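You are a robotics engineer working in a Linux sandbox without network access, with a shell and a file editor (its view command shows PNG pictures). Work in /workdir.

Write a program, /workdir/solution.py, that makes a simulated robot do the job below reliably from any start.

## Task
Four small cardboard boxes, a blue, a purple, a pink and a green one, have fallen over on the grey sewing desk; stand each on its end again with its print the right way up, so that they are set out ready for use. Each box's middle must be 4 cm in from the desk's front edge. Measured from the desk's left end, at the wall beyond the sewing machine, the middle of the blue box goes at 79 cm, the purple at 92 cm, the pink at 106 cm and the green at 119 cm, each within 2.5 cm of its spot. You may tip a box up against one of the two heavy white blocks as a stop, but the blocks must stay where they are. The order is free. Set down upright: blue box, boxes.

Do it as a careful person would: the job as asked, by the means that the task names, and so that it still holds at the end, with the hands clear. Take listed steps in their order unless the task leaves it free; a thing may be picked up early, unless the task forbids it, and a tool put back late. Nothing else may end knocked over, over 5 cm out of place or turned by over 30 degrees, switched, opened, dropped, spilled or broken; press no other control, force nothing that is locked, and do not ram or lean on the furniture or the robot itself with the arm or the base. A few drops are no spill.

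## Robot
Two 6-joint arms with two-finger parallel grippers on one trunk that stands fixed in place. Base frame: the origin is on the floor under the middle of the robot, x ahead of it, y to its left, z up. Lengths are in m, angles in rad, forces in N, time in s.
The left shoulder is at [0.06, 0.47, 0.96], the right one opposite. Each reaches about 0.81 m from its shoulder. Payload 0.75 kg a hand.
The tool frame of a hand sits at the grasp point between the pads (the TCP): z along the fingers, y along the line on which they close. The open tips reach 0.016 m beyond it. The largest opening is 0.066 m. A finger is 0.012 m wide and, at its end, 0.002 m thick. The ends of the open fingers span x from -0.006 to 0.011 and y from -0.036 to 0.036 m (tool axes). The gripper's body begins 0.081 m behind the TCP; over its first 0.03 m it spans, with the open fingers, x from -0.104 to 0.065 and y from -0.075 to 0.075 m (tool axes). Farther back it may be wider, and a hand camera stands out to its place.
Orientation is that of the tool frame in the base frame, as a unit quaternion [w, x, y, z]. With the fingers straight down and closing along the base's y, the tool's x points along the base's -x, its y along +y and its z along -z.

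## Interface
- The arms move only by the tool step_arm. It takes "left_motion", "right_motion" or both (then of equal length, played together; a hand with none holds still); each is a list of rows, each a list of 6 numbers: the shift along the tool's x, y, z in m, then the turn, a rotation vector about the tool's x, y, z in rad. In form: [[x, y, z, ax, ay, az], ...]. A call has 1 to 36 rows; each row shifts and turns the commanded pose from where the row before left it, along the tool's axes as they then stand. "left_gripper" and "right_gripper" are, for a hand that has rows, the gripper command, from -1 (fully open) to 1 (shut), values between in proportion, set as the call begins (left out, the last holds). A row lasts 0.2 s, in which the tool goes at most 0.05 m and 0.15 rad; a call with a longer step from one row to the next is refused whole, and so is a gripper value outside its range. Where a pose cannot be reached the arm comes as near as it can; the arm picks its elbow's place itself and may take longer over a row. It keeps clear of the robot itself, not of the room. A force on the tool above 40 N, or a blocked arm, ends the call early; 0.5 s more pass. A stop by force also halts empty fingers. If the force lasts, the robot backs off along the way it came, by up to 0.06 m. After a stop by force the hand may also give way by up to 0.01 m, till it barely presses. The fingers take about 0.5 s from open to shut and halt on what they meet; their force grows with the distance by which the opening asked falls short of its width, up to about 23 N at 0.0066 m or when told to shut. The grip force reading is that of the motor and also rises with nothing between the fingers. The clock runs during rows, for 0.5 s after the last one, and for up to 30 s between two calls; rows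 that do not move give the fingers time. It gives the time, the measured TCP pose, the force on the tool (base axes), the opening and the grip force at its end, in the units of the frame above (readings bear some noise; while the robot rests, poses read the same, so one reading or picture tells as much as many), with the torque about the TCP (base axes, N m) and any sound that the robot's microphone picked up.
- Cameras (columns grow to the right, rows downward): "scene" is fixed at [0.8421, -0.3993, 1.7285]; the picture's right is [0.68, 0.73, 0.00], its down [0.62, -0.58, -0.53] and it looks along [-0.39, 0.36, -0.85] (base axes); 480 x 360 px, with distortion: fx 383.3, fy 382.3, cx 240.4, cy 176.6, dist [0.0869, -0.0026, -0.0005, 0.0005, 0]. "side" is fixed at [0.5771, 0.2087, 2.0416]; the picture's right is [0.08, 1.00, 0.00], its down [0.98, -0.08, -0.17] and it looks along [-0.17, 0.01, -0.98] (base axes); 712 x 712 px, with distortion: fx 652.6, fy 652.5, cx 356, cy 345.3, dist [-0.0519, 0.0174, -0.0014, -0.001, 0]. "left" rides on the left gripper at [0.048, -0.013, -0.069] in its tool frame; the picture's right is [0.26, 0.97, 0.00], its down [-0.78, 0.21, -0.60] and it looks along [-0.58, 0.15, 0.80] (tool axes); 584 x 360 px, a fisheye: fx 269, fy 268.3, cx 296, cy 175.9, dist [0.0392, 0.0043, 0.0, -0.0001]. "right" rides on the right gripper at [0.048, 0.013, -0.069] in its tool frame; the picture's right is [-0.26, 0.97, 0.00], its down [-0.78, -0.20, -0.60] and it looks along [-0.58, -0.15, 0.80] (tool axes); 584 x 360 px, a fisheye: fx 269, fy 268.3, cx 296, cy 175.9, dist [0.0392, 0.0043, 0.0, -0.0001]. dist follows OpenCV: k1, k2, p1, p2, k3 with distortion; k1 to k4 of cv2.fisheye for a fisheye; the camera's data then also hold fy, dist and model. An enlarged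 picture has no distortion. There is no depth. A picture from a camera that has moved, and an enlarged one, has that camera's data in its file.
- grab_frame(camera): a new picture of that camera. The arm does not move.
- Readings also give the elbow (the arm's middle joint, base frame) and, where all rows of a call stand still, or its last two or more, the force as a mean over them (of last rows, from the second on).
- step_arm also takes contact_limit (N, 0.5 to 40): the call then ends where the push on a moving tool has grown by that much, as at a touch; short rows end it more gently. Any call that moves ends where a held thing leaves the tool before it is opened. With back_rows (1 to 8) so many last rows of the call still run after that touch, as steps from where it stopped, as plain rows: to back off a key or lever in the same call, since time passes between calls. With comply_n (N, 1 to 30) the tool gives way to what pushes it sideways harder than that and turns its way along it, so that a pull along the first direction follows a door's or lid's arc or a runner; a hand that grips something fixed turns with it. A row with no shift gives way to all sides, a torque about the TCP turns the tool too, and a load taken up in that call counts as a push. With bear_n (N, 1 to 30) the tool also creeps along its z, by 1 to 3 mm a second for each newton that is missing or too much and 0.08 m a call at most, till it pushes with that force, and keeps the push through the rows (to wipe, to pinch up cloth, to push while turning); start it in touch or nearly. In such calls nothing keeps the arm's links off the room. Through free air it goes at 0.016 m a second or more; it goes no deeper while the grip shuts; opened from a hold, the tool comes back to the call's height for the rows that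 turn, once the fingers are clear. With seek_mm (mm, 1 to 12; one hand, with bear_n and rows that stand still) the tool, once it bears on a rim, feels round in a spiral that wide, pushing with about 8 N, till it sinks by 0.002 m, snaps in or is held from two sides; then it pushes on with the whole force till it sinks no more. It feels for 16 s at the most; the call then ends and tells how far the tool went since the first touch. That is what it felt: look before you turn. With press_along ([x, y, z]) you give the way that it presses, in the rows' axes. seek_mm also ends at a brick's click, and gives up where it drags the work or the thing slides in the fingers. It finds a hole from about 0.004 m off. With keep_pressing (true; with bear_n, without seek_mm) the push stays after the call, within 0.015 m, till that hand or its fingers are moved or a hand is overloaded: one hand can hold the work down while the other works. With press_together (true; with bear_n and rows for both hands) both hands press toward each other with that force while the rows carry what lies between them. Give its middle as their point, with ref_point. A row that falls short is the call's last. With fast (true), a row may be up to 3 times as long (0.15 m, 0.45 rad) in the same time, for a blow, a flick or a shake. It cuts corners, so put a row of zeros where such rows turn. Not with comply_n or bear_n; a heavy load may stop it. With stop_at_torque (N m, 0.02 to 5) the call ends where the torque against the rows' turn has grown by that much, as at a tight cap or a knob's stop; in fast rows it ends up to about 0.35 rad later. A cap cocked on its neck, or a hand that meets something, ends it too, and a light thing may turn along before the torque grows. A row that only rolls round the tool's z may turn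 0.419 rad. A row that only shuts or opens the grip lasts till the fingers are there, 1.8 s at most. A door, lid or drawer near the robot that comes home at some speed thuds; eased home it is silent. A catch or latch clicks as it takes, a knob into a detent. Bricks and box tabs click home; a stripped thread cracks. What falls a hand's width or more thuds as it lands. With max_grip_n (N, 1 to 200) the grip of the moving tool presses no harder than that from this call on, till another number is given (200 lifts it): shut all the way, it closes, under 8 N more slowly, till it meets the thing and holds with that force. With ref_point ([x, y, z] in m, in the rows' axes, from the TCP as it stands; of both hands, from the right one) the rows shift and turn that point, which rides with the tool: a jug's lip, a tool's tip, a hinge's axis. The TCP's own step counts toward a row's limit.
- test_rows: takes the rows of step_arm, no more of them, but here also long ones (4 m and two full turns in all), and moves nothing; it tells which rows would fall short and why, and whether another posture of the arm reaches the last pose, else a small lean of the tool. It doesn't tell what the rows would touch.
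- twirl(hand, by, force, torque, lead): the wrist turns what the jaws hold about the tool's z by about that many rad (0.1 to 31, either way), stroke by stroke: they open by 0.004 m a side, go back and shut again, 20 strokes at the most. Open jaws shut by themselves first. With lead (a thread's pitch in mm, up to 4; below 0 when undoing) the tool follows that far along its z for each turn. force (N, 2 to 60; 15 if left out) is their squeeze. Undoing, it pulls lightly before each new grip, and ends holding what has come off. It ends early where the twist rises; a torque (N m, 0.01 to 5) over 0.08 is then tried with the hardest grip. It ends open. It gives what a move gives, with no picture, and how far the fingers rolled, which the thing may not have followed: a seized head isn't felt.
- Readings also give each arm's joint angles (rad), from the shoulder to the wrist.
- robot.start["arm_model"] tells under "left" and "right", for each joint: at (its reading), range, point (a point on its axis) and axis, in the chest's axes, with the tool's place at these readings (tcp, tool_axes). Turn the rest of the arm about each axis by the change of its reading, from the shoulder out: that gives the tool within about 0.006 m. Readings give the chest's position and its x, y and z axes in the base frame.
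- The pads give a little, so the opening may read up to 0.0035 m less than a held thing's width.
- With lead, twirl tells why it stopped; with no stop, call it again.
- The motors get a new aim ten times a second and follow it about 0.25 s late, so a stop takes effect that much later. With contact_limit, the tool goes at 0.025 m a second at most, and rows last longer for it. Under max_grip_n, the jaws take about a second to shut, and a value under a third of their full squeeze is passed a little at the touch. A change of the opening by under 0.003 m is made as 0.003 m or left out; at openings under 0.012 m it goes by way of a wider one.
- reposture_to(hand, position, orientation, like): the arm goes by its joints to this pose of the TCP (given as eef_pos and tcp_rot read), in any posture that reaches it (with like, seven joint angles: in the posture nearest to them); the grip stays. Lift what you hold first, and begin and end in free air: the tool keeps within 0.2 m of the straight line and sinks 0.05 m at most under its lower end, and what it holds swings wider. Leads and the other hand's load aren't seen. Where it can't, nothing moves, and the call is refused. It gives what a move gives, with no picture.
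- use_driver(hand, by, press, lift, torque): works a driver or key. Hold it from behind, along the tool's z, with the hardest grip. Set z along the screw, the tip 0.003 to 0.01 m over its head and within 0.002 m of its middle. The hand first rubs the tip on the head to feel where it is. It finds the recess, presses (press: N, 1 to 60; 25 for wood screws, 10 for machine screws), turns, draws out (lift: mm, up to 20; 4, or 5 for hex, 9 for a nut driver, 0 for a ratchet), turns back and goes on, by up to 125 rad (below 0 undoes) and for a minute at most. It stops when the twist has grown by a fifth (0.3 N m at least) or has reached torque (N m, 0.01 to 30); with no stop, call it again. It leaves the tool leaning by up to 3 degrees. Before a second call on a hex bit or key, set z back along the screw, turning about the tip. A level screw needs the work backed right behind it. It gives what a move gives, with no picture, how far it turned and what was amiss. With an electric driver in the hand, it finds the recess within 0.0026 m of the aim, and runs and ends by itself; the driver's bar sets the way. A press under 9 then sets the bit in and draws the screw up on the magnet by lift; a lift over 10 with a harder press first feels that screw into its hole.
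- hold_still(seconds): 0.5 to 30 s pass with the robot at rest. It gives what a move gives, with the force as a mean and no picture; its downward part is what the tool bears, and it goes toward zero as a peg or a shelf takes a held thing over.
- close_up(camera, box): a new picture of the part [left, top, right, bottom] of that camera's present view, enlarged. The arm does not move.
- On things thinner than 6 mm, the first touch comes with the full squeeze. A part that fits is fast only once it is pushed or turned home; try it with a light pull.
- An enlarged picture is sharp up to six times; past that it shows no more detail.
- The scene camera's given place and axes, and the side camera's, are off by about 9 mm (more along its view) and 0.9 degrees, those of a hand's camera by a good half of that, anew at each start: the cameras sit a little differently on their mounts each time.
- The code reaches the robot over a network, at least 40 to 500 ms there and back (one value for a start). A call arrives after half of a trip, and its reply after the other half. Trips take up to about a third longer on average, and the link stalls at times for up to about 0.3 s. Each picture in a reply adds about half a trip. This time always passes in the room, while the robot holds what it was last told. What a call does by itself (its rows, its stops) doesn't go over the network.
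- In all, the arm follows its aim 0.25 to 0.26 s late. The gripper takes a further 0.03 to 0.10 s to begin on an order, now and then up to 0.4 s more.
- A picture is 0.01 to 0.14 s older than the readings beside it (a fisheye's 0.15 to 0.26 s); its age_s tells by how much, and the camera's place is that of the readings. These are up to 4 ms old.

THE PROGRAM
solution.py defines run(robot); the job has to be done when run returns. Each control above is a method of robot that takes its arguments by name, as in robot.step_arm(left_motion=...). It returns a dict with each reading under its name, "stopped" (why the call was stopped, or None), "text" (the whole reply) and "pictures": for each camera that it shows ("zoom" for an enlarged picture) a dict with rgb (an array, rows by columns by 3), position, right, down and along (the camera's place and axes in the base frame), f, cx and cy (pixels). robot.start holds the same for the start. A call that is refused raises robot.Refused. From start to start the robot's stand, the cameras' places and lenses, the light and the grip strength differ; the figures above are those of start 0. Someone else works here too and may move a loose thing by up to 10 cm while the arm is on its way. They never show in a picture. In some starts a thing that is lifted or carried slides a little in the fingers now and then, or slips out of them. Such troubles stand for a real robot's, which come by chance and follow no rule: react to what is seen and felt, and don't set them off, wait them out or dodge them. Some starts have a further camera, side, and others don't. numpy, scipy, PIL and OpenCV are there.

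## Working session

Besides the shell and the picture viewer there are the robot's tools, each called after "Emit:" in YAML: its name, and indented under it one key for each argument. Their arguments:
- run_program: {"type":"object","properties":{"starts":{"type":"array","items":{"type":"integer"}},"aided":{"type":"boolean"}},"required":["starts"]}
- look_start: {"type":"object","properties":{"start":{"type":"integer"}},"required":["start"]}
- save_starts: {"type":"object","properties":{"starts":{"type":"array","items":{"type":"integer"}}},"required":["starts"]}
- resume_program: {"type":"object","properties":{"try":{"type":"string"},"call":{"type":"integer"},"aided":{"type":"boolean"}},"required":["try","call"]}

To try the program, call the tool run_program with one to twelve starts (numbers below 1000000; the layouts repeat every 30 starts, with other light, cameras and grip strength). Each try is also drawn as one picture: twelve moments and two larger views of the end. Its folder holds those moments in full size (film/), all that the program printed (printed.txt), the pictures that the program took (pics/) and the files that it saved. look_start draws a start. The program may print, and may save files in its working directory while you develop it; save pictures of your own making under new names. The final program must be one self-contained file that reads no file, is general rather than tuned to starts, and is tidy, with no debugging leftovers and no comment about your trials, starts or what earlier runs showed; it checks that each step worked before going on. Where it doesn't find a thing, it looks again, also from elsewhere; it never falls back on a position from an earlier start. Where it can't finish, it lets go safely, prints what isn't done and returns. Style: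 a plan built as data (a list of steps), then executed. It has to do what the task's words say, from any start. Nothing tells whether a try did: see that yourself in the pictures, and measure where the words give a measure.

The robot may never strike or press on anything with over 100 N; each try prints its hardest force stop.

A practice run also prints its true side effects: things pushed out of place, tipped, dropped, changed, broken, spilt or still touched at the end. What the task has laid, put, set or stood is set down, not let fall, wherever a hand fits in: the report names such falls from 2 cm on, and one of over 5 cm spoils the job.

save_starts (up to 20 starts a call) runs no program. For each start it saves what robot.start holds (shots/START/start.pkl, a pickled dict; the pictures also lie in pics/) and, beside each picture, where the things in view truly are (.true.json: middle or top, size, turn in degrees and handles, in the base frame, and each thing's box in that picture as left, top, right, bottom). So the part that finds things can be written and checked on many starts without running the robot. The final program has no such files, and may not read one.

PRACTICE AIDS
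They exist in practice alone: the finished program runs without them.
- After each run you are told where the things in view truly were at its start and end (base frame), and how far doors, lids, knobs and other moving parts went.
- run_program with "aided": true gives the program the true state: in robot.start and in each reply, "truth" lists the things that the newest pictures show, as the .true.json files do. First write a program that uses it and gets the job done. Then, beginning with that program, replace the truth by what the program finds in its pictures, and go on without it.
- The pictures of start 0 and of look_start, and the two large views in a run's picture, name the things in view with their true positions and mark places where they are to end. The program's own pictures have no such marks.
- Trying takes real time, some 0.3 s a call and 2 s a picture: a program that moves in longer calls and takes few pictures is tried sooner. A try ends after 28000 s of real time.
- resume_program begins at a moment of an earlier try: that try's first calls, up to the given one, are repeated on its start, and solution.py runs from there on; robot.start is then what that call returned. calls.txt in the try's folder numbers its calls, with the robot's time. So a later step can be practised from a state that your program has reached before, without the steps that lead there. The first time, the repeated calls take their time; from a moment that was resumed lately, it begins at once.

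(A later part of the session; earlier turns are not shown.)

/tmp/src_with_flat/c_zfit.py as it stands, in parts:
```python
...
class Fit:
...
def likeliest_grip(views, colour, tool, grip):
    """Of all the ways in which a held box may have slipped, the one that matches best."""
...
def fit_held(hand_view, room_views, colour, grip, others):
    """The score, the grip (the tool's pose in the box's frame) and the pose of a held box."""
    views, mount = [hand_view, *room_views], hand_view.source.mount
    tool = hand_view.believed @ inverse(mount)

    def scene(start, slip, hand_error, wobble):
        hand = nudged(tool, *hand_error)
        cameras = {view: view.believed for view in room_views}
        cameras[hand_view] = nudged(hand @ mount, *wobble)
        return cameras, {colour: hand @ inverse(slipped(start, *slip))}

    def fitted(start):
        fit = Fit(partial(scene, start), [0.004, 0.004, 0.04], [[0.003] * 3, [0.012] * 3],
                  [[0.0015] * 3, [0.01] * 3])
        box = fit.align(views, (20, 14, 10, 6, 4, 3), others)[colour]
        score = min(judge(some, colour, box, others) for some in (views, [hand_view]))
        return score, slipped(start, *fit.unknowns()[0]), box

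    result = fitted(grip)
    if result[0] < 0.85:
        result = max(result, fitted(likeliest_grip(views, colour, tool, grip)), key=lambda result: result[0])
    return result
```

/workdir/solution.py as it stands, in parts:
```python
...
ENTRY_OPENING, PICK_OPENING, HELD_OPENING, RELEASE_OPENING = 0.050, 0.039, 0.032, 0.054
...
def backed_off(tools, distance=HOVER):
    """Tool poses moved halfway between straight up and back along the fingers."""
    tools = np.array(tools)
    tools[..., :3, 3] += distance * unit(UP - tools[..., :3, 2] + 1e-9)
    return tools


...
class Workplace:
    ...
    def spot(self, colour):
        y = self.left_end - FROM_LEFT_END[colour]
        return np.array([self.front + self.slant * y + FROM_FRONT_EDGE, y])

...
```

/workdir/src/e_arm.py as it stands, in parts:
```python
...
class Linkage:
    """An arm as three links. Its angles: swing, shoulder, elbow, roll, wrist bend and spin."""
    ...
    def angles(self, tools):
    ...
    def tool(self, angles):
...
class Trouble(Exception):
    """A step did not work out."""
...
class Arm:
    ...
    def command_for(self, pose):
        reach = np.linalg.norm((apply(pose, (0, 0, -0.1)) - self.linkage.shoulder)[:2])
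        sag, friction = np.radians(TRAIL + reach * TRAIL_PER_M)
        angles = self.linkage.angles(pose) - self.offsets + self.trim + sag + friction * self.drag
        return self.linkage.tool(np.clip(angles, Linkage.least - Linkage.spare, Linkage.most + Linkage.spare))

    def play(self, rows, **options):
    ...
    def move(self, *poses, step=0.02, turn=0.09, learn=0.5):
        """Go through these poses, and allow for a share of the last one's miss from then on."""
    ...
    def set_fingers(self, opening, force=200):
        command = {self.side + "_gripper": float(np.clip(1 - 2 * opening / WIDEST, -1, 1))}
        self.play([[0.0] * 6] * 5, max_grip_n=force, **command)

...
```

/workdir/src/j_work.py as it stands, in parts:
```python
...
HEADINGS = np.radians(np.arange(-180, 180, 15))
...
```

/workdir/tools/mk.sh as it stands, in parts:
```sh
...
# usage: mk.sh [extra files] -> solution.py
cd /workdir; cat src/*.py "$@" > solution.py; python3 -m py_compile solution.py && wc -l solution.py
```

```bash
cd /workdir && sed -n 1060,1540p solution.py
```

```text
        tools = posed(states, self.level)[:, None] @ grips
        usable = (arm.linkage.slack(tools) > 0) & (tools[..., 2, 2] < -0.25)
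        tools, costs = tools[usable], np.full(usable.shape, np.inf)
        way = np.array([backed_off(tools, distance) for distance in (0, HOVER / 2, HOVER)])
        costs[usable] = risk(self.hand_gaps(arm, way, opening).min(axis=0)) + (1 + tools[:, 2, 2]) ** 2
        return costs

    def arrival(self, arm, goals, grips):
        """For each of the goals' states and each grip, the cost of leaving the box so."""
        states, dislikes = goals
        dislikes = dislikes + risk(self.box_gaps(posed(states, self.level)))
        return dislikes[:, None] + self.access(arm, states, grips, RELEASE_OPENING)

    def ease(self, arms, states, goals):
        """For each state, about what a move from there to one of the goals would cost."""
        grips, costs = self.all_grips[self.grip_costs == 0], []
        for arm in arms:
            finish = self.arrival(arm, goals, grips).min(axis=0)
            good = finish < MOST_COST
            pick = self.access(arm, states, grips[good], PICK_OPENING)
            costs.append((pick + finish[good]).min(axis=1, initial=np.inf))
        return np.min(costs, axis=0) + LEAST_ROUTE_COST

    def route(self, arm, grip, start, end):
        """The best way between two states through two others, by sampling round the best so far."""
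        def clearances(states):
            boxes = posed(states, self.level)
            return np.stack([self.hand_gaps(arm, boxes @ grip, HELD_OPENING), self.box_gaps(boxes)], -1)

        touching = np.minimum(clearances(start), 0)
        first, last = (np.append(state[:4], max(state[4], LEAST_LIFT)) for state in (start, end))
        best, spread = np.linspace(first, last, 4), np.array([0.04, 0.04, 0.5, 0.5, 0.02])
        for scale in (1, 1, 0.6, 0.4, 0.2):
            routes = np.tile(best, (40, 1, 1))
            routes[1:, 1:3] += scale * spread * self.random.normal(size=(39, 2, 5))
            routes[..., 4] = np.clip(routes[..., 4], LEAST_LIFT, MOST_LIFT)
            routes[..., 3] = np.clip(routes[..., 3], *sorted([start[3], end[3]]))
            states = np.linspace(routes[:, :-1], routes[:, 1:], 8, axis=2).reshape(40, -1, 5)
            risks = risk((clearances(states) - touching).min(axis=-1))
            lengths = np.linalg.norm(np.diff(routes, axis=1) * (1, 1, 0.08, 0.08, 1), axis=2).sum(axis=1)
            costs = 3 * risks.mean(axis=1) + risks.max(axis=1) + lengths + 10 * routes[..., 4].max(axis=1)
            best = routes[np.argmin(costs)]
        return Move(costs.min(), arm, grip, np.array([start, *best, end]))

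    def grips(self, arm, start, failed):
        """The grips by which this arm can take a box, and their costs: more near a failed tool pose."""
        costs = self.access(arm, start[None], self.all_grips, PICK_OPENING)[0] + self.grip_costs
        for pose in failed:
            costs += [alike(tool, pose, 0.015) for tool in posed(start, self.level) @ self.all_grips]
        return self.all_grips[costs < MOST_COST], costs[costs < MOST_COST]

    def best_move(self, holds, start, goals):
        """The best move from a state to one of several, or None.

        holds gives for each arm its possible grips and their costs; goals the end states and theirs.
        """
        ends, options, best = goals[0].copy(), [], None
        ends[:, 2:4] = start[2:4] + (ends[:, 2:4] - start[2:4] + np.pi) % (2 * np.pi) - np.pi
        for arm, (grips, costs) in holds.items():
            costs = costs + self.arrival(arm, goals, grips)
            options += [(costs[end, grip], arm, grips[grip], ends[end])
                        for end, grip in np.argwhere(costs < MOST_COST)]
        for cost, arm, grip, end in sorted(options, key=lambda option: option[0])[:24]:
            limit = best.cost if best else MOST_COST
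            if cost + LEAST_ROUTE_COST < limit:
                move = self.route(arm, grip, start, end)
                move.cost, move.goals = move.cost + cost, goals
                best = move if move.cost < limit else best
        return best

# ---------------------------------------------------------------- looking and measuring

# Scores for a box in the pictures, and by how much another pose has to beat the known one.
RECOGNISED, WELL_SEEN, BEYOND_DOUBT, TRUST = 0.5, 0.6, 0.72, 0.04
TRAVEL_HEIGHT = 0.19
# Distance, lean and outward heading of a hand for a look at the boxes.
LOOKS = [(0.27, 20, 0), (0.22, 40, 0), (0.27, 25, -45), (0.22, -40, 90)]
# Distance and lean of a hand that looks along the front edge.
EDGE_LOOKS = [(0.3, -10), (0.28, 10)]
# Distance from the wall, height and heading of the left hand for a look at the desk's end.
END_LOOKS = [(0.30, 0.25, 90), (0.22, 0.15, 80), (0.19, 0.15, 40), (0.15, 0.15, 0)]


class Workplace:
    """The arms and cameras, and what they have found on the desk."""

    def __init__(self, robot):
        self.robot = robot
        self.arms = [Arm(robot, side) for side in ("left", "right")]
        self.cameras = [FixedCamera(robot, name) for name in ("side", "scene")
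                        if name in robot.start["pictures"]]
        self.level, self.boxes, self.blocks = USUAL_DESK_HEIGHT, {}, []
        self.front = self.slant = self.left_end = None

    def things(self, but=None):
        return bodies_of(self.boxes, but) + [(block, BLOCK_HALF) for block in self.blocks]

    def places(self):
        return np.reshape([pose[:3, 3] for pose, _ in self.things()], (-1, 3))

    def missing(self):
        """The boxes that are yet to be found, each with the score that a find has to beat."""
        return {colour: WELL_SEEN for colour in FROM_LEFT_END if colour not in self.boxes}

    def spot(self, colour):
        y = self.left_end - FROM_LEFT_END[colour]
        return np.array([self.front + self.slant * y + FROM_FRONT_EDGE, y])

    def travel(self, arm, pose):
        arm.travel(pose, self.level + TRAVEL_HEIGHT)

    def look_from(self, arm, pose):
        self.travel(arm, pose)
        return arm.look()

    def park(self):
        for arm in self.arms:
            pose = frame((0.17, 0.22 * arm.outward, 1.05), hand_axes(0, -60 * arm.outward))
            if np.linalg.norm(arm.aim[:3, 3] - pose[:3, 3]) > 0.02:
                self.travel(arm, pose)

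    def close_ups(self, middle, half):
        views = [camera.look(corners(frame(middle), np.array(half)), self.arms) for camera in self.cameras]
        return [view for view in views if view]

    def views_of_things(self):
        if not self.things():
            return []
        low, high = self.places().min(axis=0), self.places().max(axis=0)
        return self.close_ups((low + high) / 2, (high - low) / 2 + (0.15, 0.12, 0))

    def seek(self, wanted, views, look_closer=None):
        """Search these views for the wanted boxes, and keep the best find of each."""
        for colour, best in wanted.items():
            for spot in likely_spots(views, colour, self.level)[:4]:
                closer = look_closer(spot, (0.1, 0.1, 0.03)) if look_closer else views
                score, box = search(closer, colour, spot, self.level, self.things(colour))
                if score > best:
                    best, self.boxes[colour] = score, box
                if best > BEYOND_DOUBT:
                    break

    def seek_from_room(self, wanted):
        low, high = WORK_AREA
        if wanted:
            views = self.close_ups([*(low + high) / 2, self.level], [*(high - low) / 2, 0])
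            self.seek(wanted, views, self.close_ups)

    def seek_by_hand(self):
        for arm in self.arms:
            for y, lean, heading in ((0.1, 20, 0), (0.25, 20, -45), (0.05, -30, 90)):
                if self.missing():
                    target = np.array([WORK_AREA[0, 0] + 0.2, y * arm.outward, self.level])
                    view = self.look_from(arm, arm.viewpoint(target, 0.33, lean, heading * arm.outward))
                    self.seek(self.missing(), [view])
            self.park()

    def survey(self):
        """With the arms parked, confirm the known boxes, search for the others, and find the blocks."""
        self.park()
        views, doubtful = self.views_of_things(), {}
        for colour, box in list(self.boxes.items()):
            score, self.boxes[colour] = best_of(views, colour, [box], self.things(colour), TRUST)
            if score < WELL_SEEN:
                del self.boxes[colour]
            elif score < BEYOND_DOUBT:
                doubtful[colour] = score + TRUST
        self.seek_from_room({**self.missing(), **doubtful})
        self.seek_by_hand()
        blocks = find_blocks(views, self.level, self.front, self.boxes, self.places())
        if len(blocks) >= len(self.blocks):
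            self.blocks = blocks

    def find_boxes(self):
        """A first map of the boxes, from whichever of the room's cameras sees more of them."""
        cameras, maps = self.cameras, []
        for camera in cameras:
            self.cameras, self.boxes = [camera], {}
            self.seek_from_room(self.missing())
            maps.append(self.boxes)
            if not self.missing():
                break
        self.cameras, self.boxes = cameras, max(maps, key=len)
        if len(self.boxes) < 2:
            self.seek_by_hand()
        if len(self.boxes) < 2:
            raise Trouble("the boxes are not to be seen")

    def calibrate(self):
        """Bring cameras and arms to agree, by looking at the boxes from several sides."""
        borders = []

        def take_in(view, limit):
            for shift in [(0, 0, 0), (0.03, 0, 0), (-0.03, 0, 0), (0, 0.03, 0), (0, -0.03, 0)]:
                view.place()
                view.pose = nudged(view.believed, shift)
                met = register(view, self.boxes, limit)
                if len(met) >= 2:
                    borders.extend(met)
                    self.boxes, rise = calibrate(borders, self.boxes)
                    self.level += rise
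                    return True
            return False

        self.cameras = [view.source for view in self.views_of_things() if take_in(view, 0.06)]
        for arm in self.arms:
            good = 0
            for distance, lean, heading in LOOKS:
                target = self.places().mean(axis=0) + (0, 0.06 * arm.outward, 0.015)
                view = self.look_from(arm, arm.viewpoint(target, distance, lean, heading * arm.outward))
                good += take_in(view, 0.08 if good else 0.25)
                arm.aim = arm.pose
            self.park()
            if good < 2:
                raise Trouble(f"the {arm.side} hand's camera does not find the boxes")

    def edge_points(self, arm):
        """Where the room's cameras and this hand's camera see the front edge on the arm's side."""
        middle = np.array([WORK_AREA[0, 0] + 0.07, 0.2 * arm.outward, self.level])
        views = self.close_ups(middle, (0.12, 0.12, 0))
        for distance, lean in EDGE_LOOKS:
            pose = arm.viewpoint(middle + (0.08, 0, 0), distance, lean, 90 * arm.outward)
            views.append(self.look_from(arm, pose))
        self.park()
        lines = [desk_border(view, FLOOR_HUE, middle, np.array([-1.0, 0, 0]), 0.13, 0.11)
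                 for view in views if view.eye[0] > middle[0]]
        return [middle[:2] - (out, 0) for clear, out, _ in lines if clear > 0.02]

    def measure_front_edge(self):
        ends = [np.median(points, axis=0) for points in map(self.edge_points, self.arms) if points]
        if not ends:
            raise Trouble("the desk's front edge is not to be seen")
        x, y = np.transpose(ends)
        self.slant = np.clip((x[0] - x[-1]) / 0.4, -0.03, 0.03)
        self.front = np.mean(x - self.slant * y)

    def measure_left_end(self):
        """Find the wall from afar, then measure from nearer and lower."""
        arm, x = self.arms[0], self.front + 0.07

        def seen_from(y, height, heading, about_at, reach):
            view = self.look_from(arm, frame((x, y, self.level + height), hand_axes(5, heading)))
            clear, out, _ = desk_border(view, WALL_HUE, np.array([x + 0.01, about_at, self.level]),
                                        np.array([0, 1.0, 0]), reach, 0.06)
            return about_at + out if clear > 0.006 else None

        beside = arm.linkage.shoulder[1]
        rough = (seen_from(beside, 0.28, 90, beside + 0.5, 0.35)
                 or seen_from(beside + 0.05, 0.36, 70, beside + 0.5, 0.35))
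        ends = [seen_from(min(rough - distance, beside + 0.43), height, heading, rough, 0.08)
                for distance, height, heading in END_LOOKS] if rough else []
        if not any(ends):
            raise Trouble("the desk's left end is not to be seen")
        self.left_end = np.median([end for end in ends if end])


# ---------------------------------------------------------------- moving the boxes

GRIP_FORCE = 10
PLACED_WITHIN, GOOD_ENOUGH = 0.01, 0.018
RISKY = 4.0
HEADINGS = np.radians(np.arange(-180, 180, 15))


class Worker(Workplace):
    """Stands the boxes on their spots. While one is being moved, self.move tells how."""

    def __init__(self, robot):
        super().__init__(robot)
        self.move, self.failed = None, []

    def is_placed(self, colour, within):
        box = self.boxes.get(colour)
        return (box is not None and self.left_end is not None and lie_of(box) == "upright"
                and np.linalg.norm(box[:2, 3] - self.spot(colour)) < within)

    def planner(self, colour):
        return Planner(self.things(colour), self.level, self.front)

    def on_spot(self, colour):
        """The states in which a box is done, and their costs: facing the front is best."""
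        return np.array([(*self.spot(colour), heading, 0, 0) for heading in HEADINGS]), np.abs(np.cos(HEADINGS))

    def aside(self, colour):
        """Free states nearby, each at the cost of getting the box from there onto its spot."""
        planner, near = self.planner(colour), self.boxes[colour][:2, 3]
        states = np.array(list(product(self.front + np.arange(0.08, 0.21, 0.04),
                                       near[1] + np.arange(-0.12, 0.13, 0.04),
                                       HEADINGS[::2], (0, -QUARTER, QUARTER), [0])))
        states = states[planner.box_gaps(posed(states, self.level)) > 0.015]
        costs = np.minimum(planner.ease(self.arms, states, self.on_spot(colour)), RISKY)
        return states, costs + np.linalg.norm(states[:, :2] - near, axis=1)

    def choose_move(self, colour):
        """Plan a move to the box's spot or, where that is safer, to a better place to start from."""
        if colour not in self.boxes:
            raise Stuck(f"the {colour} box is not to be seen")
        if lie_of(self.boxes[colour]) == "flat":
            raise Stuck(f"the {colour} box lies flat, too wide for the fingers")
        planner, start = self.planner(colour), state_of(self.boxes[colour])
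        holds = {arm: planner.grips(arm, start, self.failed) for arm in self.arms}
        moves = [planner.best_move(holds, start, self.on_spot(colour))]
        if not moves[0] or moves[0].cost > RISKY:
            states, costs = self.aside(colour)
            useful = (costs < RISKY) & (np.abs(states - start).max(axis=1) > 0.03)
            moves.append(planner.best_move(holds, start, (states[useful], costs[useful])))
        if not any(moves):
            raise Stuck(f"there is no way to move the {colour} box")
        self.move = min(filter(None, moves), key=lambda move: move.cost)

    def confirm(self, colour):
        """Look at the box from the hand, and give the tool's pose for the planned grip."""
        view, known, others = self.move.arm.look(), self.boxes[colour], self.things(colour)
        box = refine([view], colour, known, others)
        if judge([view], colour, box, others) < RECOGNISED or not alike(box, known, 0.015):
            raise Trouble(f"the {colour} box is not as it was")
        self.boxes[colour] = box
        return view.believed @ inverse(view.pose) @ box @ self.move.grip

    def confirm_others(self, colour):
        for view, (other, box) in product(self.views_of_things(), self.boxes.items()):
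            match, share = overlap(view, other, box, self.things(other))
            if other != colour and share > 0.6 and match < 0.3:
                raise Trouble(f"the {other} box is not where it was")

    def hover(self, colour):
        """Bring the open hand over the box, and see that all is as planned."""
        arm = self.move.arm
        arm.set_fingers(ENTRY_OPENING)
        self.travel(arm, backed_off(self.boxes[colour] @ self.move.grip, 2 * HOVER))
        arm.settle(backed_off(self.confirm(colour), HOVER + 0.005), 0.003)
        self.confirm_others(colour)

    def reach_for(self, colour):
        """Bring the fingers round the box, narrowing them on the way to spare its neighbours."""
        arm, tool = self.move.arm, self.confirm(colour)
        depth = (BOX_HALF - np.abs(self.move.grip[:3, 3]))[[0, 2]].min()
        arm.settle(backed_off(tool, depth + 0.02))
        arm.move(backed_off(tool, depth), step=0.006)
        arm.set_fingers(PICK_OPENING)
        arm.settle(tool, 0.003, step=0.006)

    def grip(self, colour):
        self.move.arm.set_fingers(0, GRIP_FORCE)
        self.move.holding = True
        self.check_hold(colour)

    def check_hold(self, colour):
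        """See how the box sits in the fingers, and tell whether it has slid."""
        move, arm = self.move, self.move.arm
        if abs(arm.opening - HELD_OPENING) > 0.005:
            raise Trouble(f"the {colour} box is not in the fingers")
        before, self.boxes[colour] = move.grip, arm.pose @ inverse(move.grip)
        room_views = self.close_ups(self.boxes[colour][:3, 3], (0.09, 0.09, 0.03))
        score, grip, box = fit_held(arm.look(empty=False), room_views, colour, before, self.things(colour))
        if score > WELL_SEEN:
            move.grip, self.boxes[colour] = grip, box
        return not alike(move.grip, before, 0.007)

    def plan_onward(self, colour, goals):
        """Plan afresh from where the held box is now."""
        move, box = self.move, self.boxes[colour]
        start = state_of(box)
        start[4] = max(box[2, 3] - half_height(box) - self.level, 0)
        onward = self.planner(colour).best_move({move.arm: (move.grip[None], np.zeros(1))}, start, goals)
        if not onward:
            raise Trouble(f"there is no way on with the {colour} box as it is held")
        move.route, move.goals = onward.route, goals

    def carry(self, colour):
        """Follow the route to just over its end; if the box slides in the fingers, plan afresh."""
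        move = self.move
        for _ in range(12):
            start, end = move.route[:2]
            count = int(np.abs(end - start)[2:4].max() / 0.085) + 2
            move.arm.move(*posed(np.linspace(start, end, count)[1:], self.level) @ move.grip)
            move.route = move.route[1:]
            if self.check_hold(colour):
                self.plan_onward(colour, move.goals)
            if len(move.route) == 2:
                return
        raise Trouble(f"the {colour} box keeps sliding in the fingers")

    def set_down(self, colour):
        """Correct by what the cameras see till the box hangs just over its place, and lower it."""
        arm, goal = self.move.arm, posed(self.move.route[-1], self.level)
        for attempt in range(3):
            seen_grip = inverse(self.boxes[colour]) @ arm.pose
            shift, turn = difference(self.boxes[colour], goal)
            if attempt and np.linalg.norm(shift[:2]) < 0.004 and np.linalg.norm(turn[:2]) < 0.05:
                break
            arm.settle(nudged(goal, 0.01 * UP) @ seen_grip, step=0.008)
            self.check_hold(colour)
        arm.move(nudged(goal, -0.003 * UP) @ inverse(self.boxes[colour]) @ arm.pose, step=0.004, learn=0)
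        self.boxes[colour] = goal

    def release(self, colour):
        arm = self.move.arm
        arm.set_fingers(RELEASE_OPENING)
        self.move.holding = False
        arm.move(backed_off(arm.aim), step=0.01)

    def let_go(self, colour):
        """After trouble: put down what is still held, and take the hand straight up."""
        arm = self.move.arm
        if self.move.holding and abs(arm.opening - HELD_OPENING) < 0.005:
            try:
                self.check_hold(colour)
                self.plan_onward(colour, self.aside(colour))
                self.carry(colour)
                self.set_down(colour)
            except Trouble:
                box = arm.pose @ inverse(self.move.grip)
                with suppress(Trouble):
                    arm.move(nudged(arm.pose, (self.level + half_height(box) - box[2, 3]) * UP),
                             step=0.004, learn=0)
        if self.move.holding:
            self.boxes.pop(colour, None)
            if arm.opening > 0.01:
                arm.set_fingers(RELEASE_OPENING)
        arm.move(nudged(arm.aim, HOVER * UP), step=0.008, learn=0)

    def stand(self, colour, within):
        """Get one box onto its spot, by as many moves as that takes."""
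        for _ in range(6):
            if self.is_placed(colour, within):
                return
            self.choose_move(colour)
            pick = self.boxes[colour] @ self.move.grip
            try:
                for step in MOVE_STEPS:
                    getattr(self, step)(colour)
            except Trouble as trouble:
                print(f"{trouble}; looking again")
                self.failed.append(pick)
                self.let_go(colour)
            self.survey()

    def finish(self):
        """Take the hands clear and tell how the job stands."""
        with suppress(Trouble):
            self.park()
        left = [colour for colour in ORDER if not self.is_placed(colour, GOOD_ENOUGH)]
        print("not done: " + ", ".join(left) if left else "all four boxes stand on their spots")


# ---------------------------------------------------------------- the plan

# The outer box of each pair goes first, which makes room for the hand at the inner one.
ORDER = ("blue", "purple", "green", "pink")
PREPARATION = ["park", "find_boxes", "calibrate", "measure_front_edge", "measure_left_end", "survey"]
MOVE_STEPS = ["hover", "reach_for", "grip", "carry", "set_down", "release"]


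def make_plan():
    """The job as (step, arguments). Later rounds take up what was in the way or has been disturbed."""
    rounds = (PLACED_WITHIN, GOOD_ENOUGH, GOOD_ENOUGH)
    return ([(step, ()) for step in PREPARATION]
            + [("stand", (colour, within)) for within in rounds for colour in ORDER])


def execute(worker, step, arguments):
    """Do a step, again if it goes wrong; tell whether the job can go on."""
    for _ in range(3):
        try:
            getattr(worker, step)(*arguments)
            return True
        except Stuck as stuck:
            print(stuck)
            return True
        except (Trouble, worker.robot.Refused) as trouble:
            print(trouble)
    return False


def run(robot):
    worker = Worker(robot)
    for step, arguments in make_plan():
        if not execute(worker, step, arguments):
            break
    worker.finish()
```

```bash
cd /workdir && cp -r src /tmp/src_ctx6_start && python3 - <<'EOF'
import re
def sub(path, old, new):
    s = open(path).read()
    assert s.count(old) == 1, (path, old, s.count(old))
    open(path, "w").write(s.replace(old, new))

sub("src/c_zfit.py",
"""    result = fitted(grip)
    if result[0] < 0.85:
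        result = max(result, fitted(likeliest_grip(views, colour, tool, grip)), key=lambda result: result[0])
    return result
""",
"""    results = [fitted(grip)]
    if results[0][0] < 0.85:
        results.append(fitted(likeliest_grip(views, colour, tool, grip)))
    return max(results, key=lambda result: result[0])
""")
sub("src/e_arm.py",
"""        return self.linkage.tool(np.clip(angles, Linkage.least - Linkage.spare, Linkage.most + Linkage.spare))
""",
"""        return self.linkage.tool(angles.clip(Linkage.least - Linkage.spare, Linkage.most + Linkage.spare))
""")
sub("src/j_work.py",
"""        return np.array([(*self.spot(colour), heading, 0, 0) for heading in HEADINGS]), np.abs(np.cos(HEADINGS))
""",
"""        states = np.array([(*self.spot(colour), heading, 0, 0) for heading in HEADINGS])
        return states, np.abs(np.cos(HEADINGS))
""")
sub("src/j_work.py",
"""        arm.set_fingers(RELEASE_OPENING)
        self.move.holding = False
        arm.move(backed_off(arm.aim), step=0.01)
""",
"""        arm.set_fingers(RELEASE_OPENING)
        if arm.opening < PICK_OPENING:
            raise Trouble(f"the fingers do not let go of the {colour} box")
        self.move.holding = False
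        arm.move(backed_off(arm.aim), step=0.01)
""")
import glob
files = sorted(glob.glob("src/*.py"))
for i, f in enumerate(files):
    s = open(f).read().strip("\n") + "\n"
    if i:
        s = "\n\n" + s
    open(f, "w").write(s)
EOF
tools/mk.sh; awk 'length > 108 {print FILENAME": "FNR": "length}' solution.py; python3 -m pyflakes solution.py 2>/dev/null; python3 -m pycodestyle --max-line-length=110 solution.py 2>/dev/null | head; grep -n -B3 -A3 "^class FixedCamera" solution.py; grep -n "^# -----" solution.py
```

```text
1550 solution.py
870-                + list(apply(pose, hand_parts(round(self.opening, 3)))))
871-
872-
873:class FixedCamera:
874-    """A camera in the room, with a correction (shift, turn) to its given pose."""
875-    wobble = [[0.001] * 3, [0.001] * 3]
876-    doubt = [[0.009] * 3, [0.012] * 3]
30:# ---------------------------------------------------------------- poses (4 x 4 matrices)
105:# ---------------------------------------------------------------- what the boxes look like
194:# ---------------------------------------------------------------- pictures
316:# ---------------------------------------------------------------- fitting boxes to pictures
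619:# ---------------------------------------------------------------- the hand's shape
672:# ---------------------------------------------------------------- the arms
925:# ---------------------------------------------------------------- the desk and the blocks
977:# ---------------------------------------------------------------- planning a move
1137:# ---------------------------------------------------------------- looking and measuring
1323:# ---------------------------------------------------------------- moving the boxes
1516:# ---------------------------------------------------------------- the plan
```

Emit:
run_program:
  starts: [44,45,46,47,48,49,50,51,52,53,54,55]

```text
start 44: the program ran to its end; ended at 369 s after 226 calls; force stops 0; side effects: none; picture: runs/024_start44/film.png
truly, at the start (base frame, m): fabric dye box middle [0.487, 0.176, 0.755], turned -88.0 degrees; desk front top [0.42, 0.23, 0.72], turned -90.0 degrees; fabric dye box middle [0.489, -0.08, 0.755], turned 88.0 degrees; fabric dye box middle [0.49, 0.12, 0.755], turned 159.0 degrees; colour sheets box middle [0.49, -0.02, 0.755], turned -167.0 degrees
truly, at the end (base frame, m): fabric dye box middle [0.329, 0.249, 0.772], turned 90.0 degrees; desk front top [0.42, 0.23, 0.72], turned -90.0 degrees; fabric dye box middle [0.329, -0.15, 0.772], turned -90.0 degrees; fabric dye box middle [0.328, 0.118, 0.772], turned -91.0 degrees; colour sheets box middle [0.329, -0.02, 0.772], turned -90.0 degrees
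truly, parts that move: clothes peg jaw turns from 0 (shut) to 18 (open) degrees: -0 at the start, -0 to -0 on the way, -0 at the end; right sewing drawer slides from 0 (shut) to 360 (open) mm: 0 at the start, 0 to 0 on the way, 0 at the end; clothes peg jaw turns from 0 (shut) to 18 (open) degrees: -0 at the start, -0 to -0 on the way, -0 at the end; clothes peg jaw turns from 0 (shut) to 18 (open) degrees: -0 at the start, -0 to -0 on the way, -0 at the end; contact plate of the iron dock slides from 0 (shut) to 4 (open) mm: -0 at the start, -0 to -0 on the way, -0 at the end; top desk drawer slides from 0 (shut) to 400 (open) mm: 0 at the start, 0 to 0 on the way, 0 at the end; clothes peg jaw turns from 0 (shut) to 18 (open) degrees: -0 at the start, -0 to -0 on the way, -0 at the end; stitch dial turns from 0 (shut) to 180 (open) degrees: 0 at the start, 0 to 0 on the way, 0 at the end
all four boxes stand on their spots

start 45: the program ran to its end; ended at 427 s after 229 calls; force stops 0; side effects: none; picture: runs/024_start45/film.png
truly, at the start (base frame, m): fabric dye box middle [0.487, 0.126, 0.755], turned 92.0 degrees; desk front top [0.42, 0.18, 0.72], turned -90.0 degrees; fabric dye box middle [0.489, -0.13, 0.755], turned 88.0 degrees; fabric dye box middle [0.49, 0.07, 0.755], turned 159.0 degrees; colour sheets box middle [0.49, -0.07, 0.755], turned -167.0 degrees; salt block middle [0.59, -0.1, 0.75], turned -90.0 degrees
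truly, at the end (base frame, m): fabric dye box middle [0.33, 0.198, 0.772], turned 90.0 degrees; desk front top [0.42, 0.18, 0.72], turned -90.0 degrees; fabric dye box middle [0.329, -0.206, 0.772], turned -90.0 degrees; fabric dye box middle [0.33, 0.067, 0.772], turned 91.0 degrees; colour sheets box middle [0.333, -0.07, 0.772], turned -90.0 degrees
truly, parts that move: clothes peg jaw turns from 0 (shut) to 18 (open) degrees: -0 at the start, -0 to -0 on the way, -0 at the end; right sewing drawer slides from 0 (shut) to 360 (open) mm: 0 at the start, 0 to 0 on the way, 0 at the end; clothes peg jaw turns from 0 (shut) to 18 (open) degrees: -0 at the start, -0 to -0 on the way, -0 at the end; clothes peg jaw turns from 0 (shut) to 18 (open) degrees: -0 at the start, -0 to -0 on the way, -0 at the end; contact plate of the iron dock slides from 0 (shut) to 4 (open) mm: -0 at the start, -0 to -0 on the way, -0 at the end; stitch dial turns from 0 (shut) to 180 (open) degrees: 0 at the start, 0 to 0 on the way, 0 at the end; clutch dial turns from 0 (shut) to 90 (open) degrees: 0 at the start, 0 to 0 on the way, 0 at the end; sewing machine switch turns from 0 (shut) to 50 (open) degrees: -0 at the start, -0 to -0 on the way, -0 at the end
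all four boxes stand on their spots

start 46: the program ran to its end; ended at 382 s after 227 calls; force stops 0; side effects: none; picture: runs/024_start46/film.png
truly, at the start (base frame, m): fabric dye box middle [0.487, 0.176, 0.755], turned 92.0 degrees; desk front top [0.42, 0.23, 0.72], turned -90.0 degrees; fabric dye box middle [0.489, -0.08, 0.755], turned 88.0 degrees; fabric dye box middle [0.49, 0.12, 0.755], turned 159.0 degrees; colour sheets box middle [0.49, -0.02, 0.755], turned -167.0 degrees; salt block middle [0.59, 0.15, 0.75], turned -90.0 degrees; clothes peg middle [0.585, 0.229, 0.725], turned -74.0 degrees
truly, at the end (base frame, m): fabric dye box middle [0.33, 0.253, 0.772], turned 90.0 degrees; desk front top [0.42, 0.23, 0.72], turned -90.0 degrees; fabric dye box middle [0.33, -0.148, 0.772], turned -90.0 degrees; fabric dye box middle [0.331, 0.123, 0.772], turned -90.0 degrees; colour sheets box middle [0.33, -0.017, 0.772], turned -90.0 degrees
truly, parts that move: clothes peg jaw turns from 0 (shut) to 18 (open) degrees: -0 at the start, -0 to -0 on the way, -0 at the end; right sewing drawer slides from 0 (shut) to 360 (open) mm: 0 at the start, 0 to 0 on the way, 0 at the end; clothes peg jaw turns from 0 (shut) to 18 (open) degrees: -0 at the start, -0 to -0 on the way, -0 at the end; clothes peg jaw turns from 0 (shut) to 18 (open) degrees: -0 at the start, -0 to -0 on the way, -0 at the end; contact plate of the iron dock slides from 0 (shut) to 4 (open) mm: -0 at the start, -0 to -0 on the way, -0 at the end; top desk drawer slides from 0 (shut) to 400 (open) mm: 0 at the start, 0 to 0 on the way, 0 at the end; clothes peg jaw turns from 0 (shut) to 18 (open) degrees: -0 at the start, -0 to -0 on the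 way, -0 at the end; stitch dial turns from 0 (shut) to 180 (open) degrees: 0 at the start, 0 to 0 on the way, 0 at the end
all four boxes stand on their spots

start 47: the program ran to its end; ended at 374 s after 236 calls; force stops 0; side effects: none; picture: runs/024_start47/film.png
truly, at the start (base frame, m): fabric dye box middle [0.487, 0.126, 0.755], turned -88.0 degrees; desk front top [0.42, 0.18, 0.72], turned -90.0 degrees; fabric dye box middle [0.489, -0.13, 0.755], turned 88.0 degrees; fabric dye box middle [0.49, 0.07, 0.755], turned 159.0 degrees; colour sheets box middle [0.49, -0.07, 0.755], turned -167.0 degrees; salt block middle [0.59, -0.1, 0.75], turned -90.0 degrees; salt block middle [0.59, 0.1, 0.75], turned -90.0 degrees
truly, at the end (base frame, m): fabric dye box middle [0.329, 0.211, 0.772], turned 89.0 degrees; desk front top [0.42, 0.18, 0.72], turned -90.0 degrees; fabric dye box middle [0.331, -0.19, 0.772], turned -90.0 degrees; fabric dye box middle [0.33, 0.08, 0.772], turned -91.0 degrees; colour sheets box middle [0.329, -0.059, 0.772], turned -91.0 degrees
truly, parts that move: clothes peg jaw turns from 0 (shut) to 18 (open) degrees: -0 at the start, -0 to -0 on the way, -0 at the end; right sewing drawer slides from 0 (shut) to 360 (open) mm: 0 at the start, 0 to 0 on the way, 0 at the end; clothes peg jaw turns from 0 (shut) to 18 (open) degrees: -0 at the start, -0 to -0 on the way, -0 at the end; clothes peg jaw turns from 0 (shut) to 18 (open) degrees: -0 at the start, -0 to -0 on the way, -0 at the end; contact plate of the iron dock slides from 0 (shut) to 4 (open) mm: -0 at the start, -0 to -0 on the way, -0 at the end; stitch dial turns from 0 (shut) to 180 (open) degrees: 0 at the start, 0 to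 0 on the way, 0 at the end; clutch dial turns from 0 (shut) to 90 (open) degrees: 0 at the start, 0 to 0 on the way, 0 at the end; sewing machine switch turns from 0 (shut) to 50 (open) degrees: -0 at the start, -0 to -0 on the way, -0 at the end
all four boxes stand on their spots

start 48: the program ran to its end; ended at 447 s after 226 calls; force stops 0; side effects: none; picture: runs/024_start48/film.png
truly, at the start (base frame, m): fabric dye box middle [0.487, 0.126, 0.755], turned -88.0 degrees; desk front top [0.42, 0.18, 0.72], turned -90.0 degrees; fabric dye box middle [0.489, -0.13, 0.755], turned 88.0 degrees; fabric dye box middle [0.49, 0.07, 0.755], turned 159.0 degrees; colour sheets box middle [0.49, -0.07, 0.755], turned -167.0 degrees; salt block middle [0.59, 0.1, 0.75], turned -90.0 degrees; clothes peg middle [0.585, 0.179, 0.725], turned -74.0 degrees; clothes peg jaw middle [0.594, 0.18, 0.725], turned to -0.0 degrees (shut 0.0, open 18.0)
truly, at the end (base frame, m): fabric dye box middle [0.33, 0.203, 0.772], turned 90.0 degrees; desk front top [0.42, 0.18, 0.72], turned -90.0 degrees; fabric dye box middle [0.334, -0.197, 0.772], turned -90.0 degrees; fabric dye box middle [0.331, 0.07, 0.772], turned 90.0 degrees; colour sheets box middle [0.332, -0.066, 0.772], turned -90.0 degrees
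truly, parts that move: clothes peg jaw turns from 0 (shut) to 18 (open) degrees: -0 at the start, -0 to -0 on the way, -0 at the end; clothes peg jaw turns from 0 (shut) to 18 (open) degrees: -0 at the start, -0 to -0 on the way, -0 at the end; right sewing drawer slides from 0 (shut) to 360 (open) mm: 0 at the start, 0 to 0 on the way, 0 at the end; clothes peg jaw turns from 0 (shut) to 18 (open) degrees: -0 at the start, -0 to -0 on the way, -0 at the end; clothes peg jaw turns from 0 (shut) to 18 (open) degrees: -0 at the start, -0 to -0 on the way, -0 at the end; contact plate of the iron dock slides from 0 (shut) to 4 (open) mm: -0 at the start, -0 to -0 on the way, -0 at the end; stitch dial turns from 0 (shut) to 180 (open) degrees: 0 at the start, 0 to 0 on the way, 0 at the end; clutch dial turns from 0 (shut) to 90 (open) degrees: 0 at the start, 0 to 0 on the way, 0 at the end
all four boxes stand on their spots

start 49: the program ran to its end; ended at 423 s after 226 calls; force stops 0; side effects: none; picture: runs/024_start49/film.png
truly, at the start (base frame, m): fabric dye box middle [0.487, 0.126, 0.755], turned 92.0 degrees; desk front top [0.42, 0.18, 0.72], turned -90.0 degrees; fabric dye box middle [0.489, -0.13, 0.755], turned 88.0 degrees; fabric dye box middle [0.49, 0.07, 0.755], turned 159.0 degrees; colour sheets box middle [0.49, -0.07, 0.755], turned -167.0 degrees
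truly, at the end (base frame, m): fabric dye box middle [0.332, 0.193, 0.772], turned 90.0 degrees; desk front top [0.42, 0.18, 0.72], turned -90.0 degrees; fabric dye box middle [0.33, -0.207, 0.772], turned -90.0 degrees; fabric dye box middle [0.331, 0.061, 0.772], turned 90.0 degrees; colour sheets box middle [0.329, -0.076, 0.772], turned 90.0 degrees
truly, parts that move: clothes peg jaw turns from 0 (shut) to 18 (open) degrees: -0 at the start, -0 to -0 on the way, -0 at the end; right sewing drawer slides from 0 (shut) to 360 (open) mm: 0 at the start, 0 to 0 on the way, 0 at the end; clothes peg jaw turns from 0 (shut) to 18 (open) degrees: -0 at the start, -0 to -0 on the way, -0 at the end; clothes peg jaw turns from 0 (shut) to 18 (open) degrees: -0 at the start, -0 to -0 on the way, -0 at the end; contact plate of the iron dock slides from 0 (shut) to 4 (open) mm: -0 at the start, -0 to -0 on the way, -0 at the end; stitch dial turns from 0 (shut) to 180 (open) degrees: 0 at the start, 0 to 0 on the way, 0 at the end; clutch dial turns from 0 (shut) to 90 (open) degrees: 0 at the start, 0 to 0 on the way, 0 at the end; sewing machine switch turns from 0 (shut) to 50 (open) degrees: -0 at the start, -0 to -0 on the way, -0 at the end
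all four boxes stand on their spots

start 50: the program ran to its end; ended at 370 s after 228 calls; force stops 0; side effects: none; picture: runs/024_start50/film.png
truly, at the start (base frame, m): fabric dye box middle [0.487, 0.126, 0.755], turned -88.0 degrees; desk front top [0.42, 0.18, 0.72], turned -90.0 degrees; fabric dye box middle [0.489, -0.13, 0.755], turned 88.0 degrees; fabric dye box middle [0.49, 0.07, 0.755], turned 159.0 degrees; colour sheets box middle [0.49, -0.07, 0.755], turned -167.0 degrees; salt block middle [0.59, 0.1, 0.75], turned -90.0 degrees; clothes peg middle [0.585, 0.179, 0.725], turned -74.0 degrees; clothes peg jaw middle [0.594, 0.18, 0.725], turned to -0.0 degrees (shut 0.0, open 18.0)
truly, at the end (base frame, m): fabric dye box middle [0.33, 0.198, 0.772], turned 90.0 degrees; desk front top [0.42, 0.18, 0.72], turned -90.0 degrees; fabric dye box middle [0.33, -0.202, 0.772], turned -90.0 degrees; fabric dye box middle [0.328, 0.066, 0.772], turned 89.0 degrees; colour sheets box middle [0.327, -0.072, 0.772], turned -90.0 degrees
truly, parts that move: clothes peg jaw turns from 0 (shut) to 18 (open) degrees: -0 at the start, -0 to -0 on the way, -0 at the end; clothes peg jaw turns from 0 (shut) to 18 (open) degrees: -0 at the start, -0 to -0 on the way, -0 at the end; right sewing drawer slides from 0 (shut) to 360 (open) mm: 0 at the start, 0 to 0 on the way, 0 at the end; clothes peg jaw turns from 0 (shut) to 18 (open) degrees: -0 at the start, -0 to -0 on the way, -0 at the end; clothes peg jaw turns from 0 (shut) to 18 (open) degrees: -0 at the start, -0 to -0 on the way, -0 at the end; contact plate of the iron dock slides from 0 (shut) to 4 (open) mm: -0 at the start, -0 to -0 on the way, -0 at the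 end; stitch dial turns from 0 (shut) to 180 (open) degrees: 0 at the start, 0 to 0 on the way, 0 at the end; clutch dial turns from 0 (shut) to 90 (open) degrees: 0 at the start, 0 to 0 on the way, 0 at the end
all four boxes stand on their spots

start 51: the program ran to its end; ended at 507 s after 255 calls; force stops 0; side effects: none; picture: runs/024_start51/film.png
truly, at the start (base frame, m): fabric dye box middle [0.487, 0.126, 0.755], turned 92.0 degrees; desk front top [0.42, 0.18, 0.72], turned -90.0 degrees; fabric dye box middle [0.489, -0.13, 0.755], turned 1.0 degrees; fabric dye box middle [0.49, 0.07, 0.755], turned 159.0 degrees; colour sheets box middle [0.49, -0.07, 0.755], turned -167.0 degrees; salt block middle [0.59, 0.1, 0.75], turned -90.0 degrees
truly, at the end (base frame, m): fabric dye box middle [0.331, 0.201, 0.772], turned 90.0 degrees; desk front top [0.42, 0.18, 0.72], turned -90.0 degrees; fabric dye box middle [0.33, -0.2, 0.772], turned -90.0 degrees; fabric dye box middle [0.333, 0.066, 0.772], turned -106.0 degrees; colour sheets box middle [0.331, -0.069, 0.772], turned -90.0 degrees
truly, parts that move: clothes peg jaw turns from 0 (shut) to 18 (open) degrees: -0 at the start, -0 to -0 on the way, -0 at the end; right sewing drawer slides from 0 (shut) to 360 (open) mm: 0 at the start, 0 to 0 on the way, 0 at the end; clothes peg jaw turns from 0 (shut) to 18 (open) degrees: -0 at the start, -0 to -0 on the way, -0 at the end; clothes peg jaw turns from 0 (shut) to 18 (open) degrees: -0 at the start, -0 to -0 on the way, -0 at the end; contact plate of the iron dock slides from 0 (shut) to 4 (open) mm: -0 at the start, -0 to -0 on the way, -0 at the end; stitch dial turns from 0 (shut) to 180 (open) degrees: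 0 at the start, 0 to 0 on the way, 0 at the end; clutch dial turns from 0 (shut) to 90 (open) degrees: 0 at the start, 0 to 0 on the way, 0 at the end; sewing machine switch turns from 0 (shut) to 50 (open) degrees: -0 at the start, -0 to -0 on the way, -0 at the end
the right arm was stopped in row 6 (right hand): the held thing left the tool; looking again
all four boxes stand on their spots

start 52: the program ran to its end; ended at 348 s after 224 calls; force stops 0; side effects: none; picture: runs/024_start52/film.png
truly, at the start (base frame, m): fabric dye box middle [0.487, 0.126, 0.755], turned 92.0 degrees; desk front top [0.42, 0.18, 0.72], turned -90.0 degrees; fabric dye box middle [0.489, -0.13, 0.755], turned 88.0 degrees; fabric dye box middle [0.49, 0.07, 0.755], turned 159.0 degrees; colour sheets box middle [0.49, -0.07, 0.755], turned -167.0 degrees
truly, at the end (base frame, m): fabric dye box middle [0.33, 0.201, 0.772], turned 91.0 degrees; desk front top [0.42, 0.18, 0.72], turned -90.0 degrees; fabric dye box middle [0.328, -0.2, 0.772], turned -90.0 degrees; fabric dye box middle [0.327, 0.069, 0.772], turned 89.0 degrees; colour sheets box middle [0.33, -0.071, 0.772], turned -90.0 degrees
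truly, parts that move: clothes peg jaw turns from 0 (shut) to 18 (open) degrees: -0 at the start, -0 to -0 on the way, -0 at the end; right sewing drawer slides from 0 (shut) to 360 (open) mm: 0 at the start, 0 to 0 on the way, 0 at the end; clothes peg jaw turns from 0 (shut) to 18 (open) degrees: -0 at the start, -0 to -0 on the way, -0 at the end; clothes peg jaw turns from 0 (shut) to 18 (open) degrees: -0 at the start, -0 to -0 on the way, -0 at the end; contact plate of the iron dock slides from 0 (shut) to 4 (open) mm: -0 at the start, -0 to -0 on the way, -0 at the end; stitch dial turns from 0 (shut) to 180 (open) degrees: 0 at the start, 0 to 0 on the way, 0 at the end; clutch dial turns from 0 (shut) to 90 (open) degrees: 0 at the start, 0 to 0 on the way, 0 at the end; sewing machine switch turns from 0 (shut) to 50 (open) degrees: -0 at the start, -0 to -0 on the way, -0 at the end
all four boxes stand on their spots

start 53: the program ran to its end; ended at 364 s after 226 calls; force stops 0; side effects: none; picture: runs/024_start53/film.png
truly, at the start (base frame, m): fabric dye box middle [0.487, 0.126, 0.755], turned -88.0 degrees; desk front top [0.42, 0.18, 0.72], turned -90.0 degrees; fabric dye box middle [0.489, -0.13, 0.755], turned 88.0 degrees; fabric dye box middle [0.49, 0.07, 0.755], turned 159.0 degrees; colour sheets box middle [0.49, -0.07, 0.755], turned -167.0 degrees; salt block middle [0.59, -0.1, 0.75], turned -90.0 degrees
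truly, at the end (base frame, m): fabric dye box middle [0.328, 0.199, 0.772], turned 90.0 degrees; desk front top [0.42, 0.18, 0.72], turned -90.0 degrees; fabric dye box middle [0.334, -0.201, 0.772], turned -90.0 degrees; fabric dye box middle [0.331, 0.068, 0.772], turned -105.0 degrees; colour sheets box middle [0.331, -0.071, 0.772], turned -90.0 degrees
truly, parts that move: clothes peg jaw turns from 0 (shut) to 18 (open) degrees: -0 at the start, -0 to -0 on the way, -0 at the end; right sewing drawer slides from 0 (shut) to 360 (open) mm: 0 at the start, 0 to 0 on the way, 0 at the end; clothes peg jaw turns from 0 (shut) to 18 (open) degrees: -0 at the start, -0 to -0 on the way, -0 at the end; clothes peg jaw turns from 0 (shut) to 18 (open) degrees: -0 at the start, -0 to -0 on the way, -0 at the end; contact plate of the iron dock slides from 0 (shut) to 4 (open) mm: -0 at the start, -0 to -0 on the way, -0 at the end; stitch dial turns from 0 (shut) to 180 (open) degrees: 0 at the start, 0 to 0 on the way, 0 at the end; clutch dial turns from 0 (shut) to 90 (open) degrees: 0 at the start, 0 to 0 on the way, 0 at the end; sewing machine switch turns from 0 (shut) to 50 (open) degrees: -0 at the start, -0 to -0 on the way, -0 at the end
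all four boxes stand on their spots

start 54: the program ran to its end; ended at 438 s after 232 calls; force stops 0; side effects: none; picture: runs/024_start54/film.png
truly, at the start (base frame, m): fabric dye box middle [0.487, 0.126, 0.755], turned 92.0 degrees; desk front top [0.42, 0.18, 0.72], turned -90.0 degrees; fabric dye box middle [0.489, -0.13, 0.755], turned 88.0 degrees; fabric dye box middle [0.49, 0.07, 0.755], turned 159.0 degrees; colour sheets box middle [0.49, -0.07, 0.755], turned -167.0 degrees; salt block middle [0.59, 0.1, 0.75], turned -90.0 degrees; salt block middle [0.59, -0.1, 0.75], turned -90.0 degrees
truly, at the end (base frame, m): fabric dye box middle [0.329, 0.203, 0.772], turned 90.0 degrees; desk front top [0.42, 0.18, 0.72], turned -90.0 degrees; fabric dye box middle [0.333, -0.196, 0.772], turned -91.0 degrees; fabric dye box middle [0.327, 0.075, 0.772], turned -90.0 degrees; colour sheets box middle [0.331, -0.065, 0.772], turned -90.0 degrees
truly, parts that move: clothes peg jaw turns from 0 (shut) to 18 (open) degrees: -0 at the start, -0 to -0 on the way, -0 at the end; right sewing drawer slides from 0 (shut) to 360 (open) mm: 0 at the start, 0 to 0 on the way, 0 at the end; clothes peg jaw turns from 0 (shut) to 18 (open) degrees: -0 at the start, -0 to -0 on the way, -0 at the end; clothes peg jaw turns from 0 (shut) to 18 (open) degrees: -0 at the start, -0 to -0 on the way, -0 at the end; contact plate of the iron dock slides from 0 (shut) to 4 (open) mm: -0 at the start, -0 to -0 on the way, -0 at the end; top desk drawer slides from 0 (shut) to 400 (open) mm: 0 at the start, 0 to 0 on the way, 0 at the end; stitch dial turns from 0 (shut) to 180 (open) degrees: 0 at the start, 0 to 0 on the way, 0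 at the end; clutch dial turns from 0 (shut) to 90 (open) degrees: 0 at the start, 0 to 0 on the way, 0 at the end
all four boxes stand on their spots

start 55: the program ran to its end; ended at 351 s after 227 calls; force stops 0; side effects: none; picture: runs/024_start55/film.png
truly, at the start (base frame, m): fabric dye box middle [0.487, 0.126, 0.755], turned 92.0 degrees; desk front top [0.42, 0.18, 0.72], turned -90.0 degrees; fabric dye box middle [0.489, -0.13, 0.755], turned 88.0 degrees; fabric dye box middle [0.49, 0.07, 0.755], turned 159.0 degrees; colour sheets box middle [0.49, -0.07, 0.755], turned -167.0 degrees; salt block middle [0.59, -0.1, 0.75], turned -90.0 degrees; salt block middle [0.59, 0.1, 0.75], turned -90.0 degrees; clothes peg middle [0.585, 0.179, 0.725], turned -74.0 degrees; clothes peg jaw middle [0.594, 0.18, 0.725], turned to -0.0 degrees (shut 0.0, open 18.0)
truly, at the end (base frame, m): fabric dye box middle [0.329, 0.196, 0.772], turned 90.0 degrees; desk front top [0.42, 0.18, 0.72], turned -90.0 degrees; fabric dye box middle [0.329, -0.205, 0.772], turned -90.0 degrees; fabric dye box middle [0.33, 0.064, 0.772], turned 89.0 degrees; colour sheets box middle [0.331, -0.074, 0.772], turned 90.0 degrees
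truly, parts that move: clothes peg jaw turns from 0 (shut) to 18 (open) degrees: -0 at the start, -0 to -0 on the way, -0 at the end; clothes peg jaw turns from 0 (shut) to 18 (open) degrees: -0 at the start, -0 to -0 on the way, -0 at the end; right sewing drawer slides from 0 (shut) to 360 (open) mm: 0 at the start, 0 to 0 on the way, 0 at the end; clothes peg jaw turns from 0 (shut) to 18 (open) degrees: -0 at the start, -0 to -0 on the way, -0 at the end; clothes peg jaw turns from 0 (shut) to 18 (open) degrees: -0 at the start, -0 to -0 on the way, -0 at the end; contact plate of the iron dock slides from 0 (shut) to 4 (open) mm: -0 at the start, -0 to -0 on the way, -0 at the end; stitch dial turns from 0 (shut) to 180 (open) degrees: 0 at the start, 0 to 0 on the way, 0 at the end; clutch dial turns from 0 (shut) to 90 (open) degrees: 0 at the start, 0 to 0 on the way, 0 at the end
all four boxes stand on their spots
```

```bash
cd /workdir; ls runs/024_start44 runs/024_start44/film; ls runs/024_start44/pics | tail -8; python3 -c "
from PIL import Image; import glob
for f in sorted(glob.glob('runs/024_start44/film/*'))+['runs/024_start44/film.png']: print(f, Image.open(f).size)"
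```

```text
runs/024_start44:
calls.txt
film
film.png
pics
printed.txt
solution.py

runs/024_start44/film:
00_0s.png
01_19s.png
02_52s.png
03_69s.png
04_93s.png
05_120s.png
06_152s.png
07_180s.png
08_213s.png
09_250s.png
10_317s.png
11_369s.png
254_zoom.json
254_zoom.png
255_right.json
255_right.png
260_zoom.json
260_zoom.png
261_zoom.json
261_zoom.png
runs/024_start44/film/00_0s.png (640, 400)
runs/024_start44/film/01_19s.png (640, 400)
runs/024_start44/film/02_52s.png (640, 400)
runs/024_start44/film/03_69s.png (640, 400)
runs/024_start44/film/04_93s.png (640, 400)
runs/024_start44/film/05_120s.png (640, 400)
runs/024_start44/film/06_152s.png (640, 400)
runs/024_start44/film/07_180s.png (640, 400)
runs/024_start44/film/08_213s.png (640, 400)
runs/024_start44/film/09_250s.png (640, 400)
runs/024_start44/film/10_317s.png (640, 400)
runs/024_start44/film/11_369s.png (640, 400)
runs/024_start44/film.png (1280, 1000)
```

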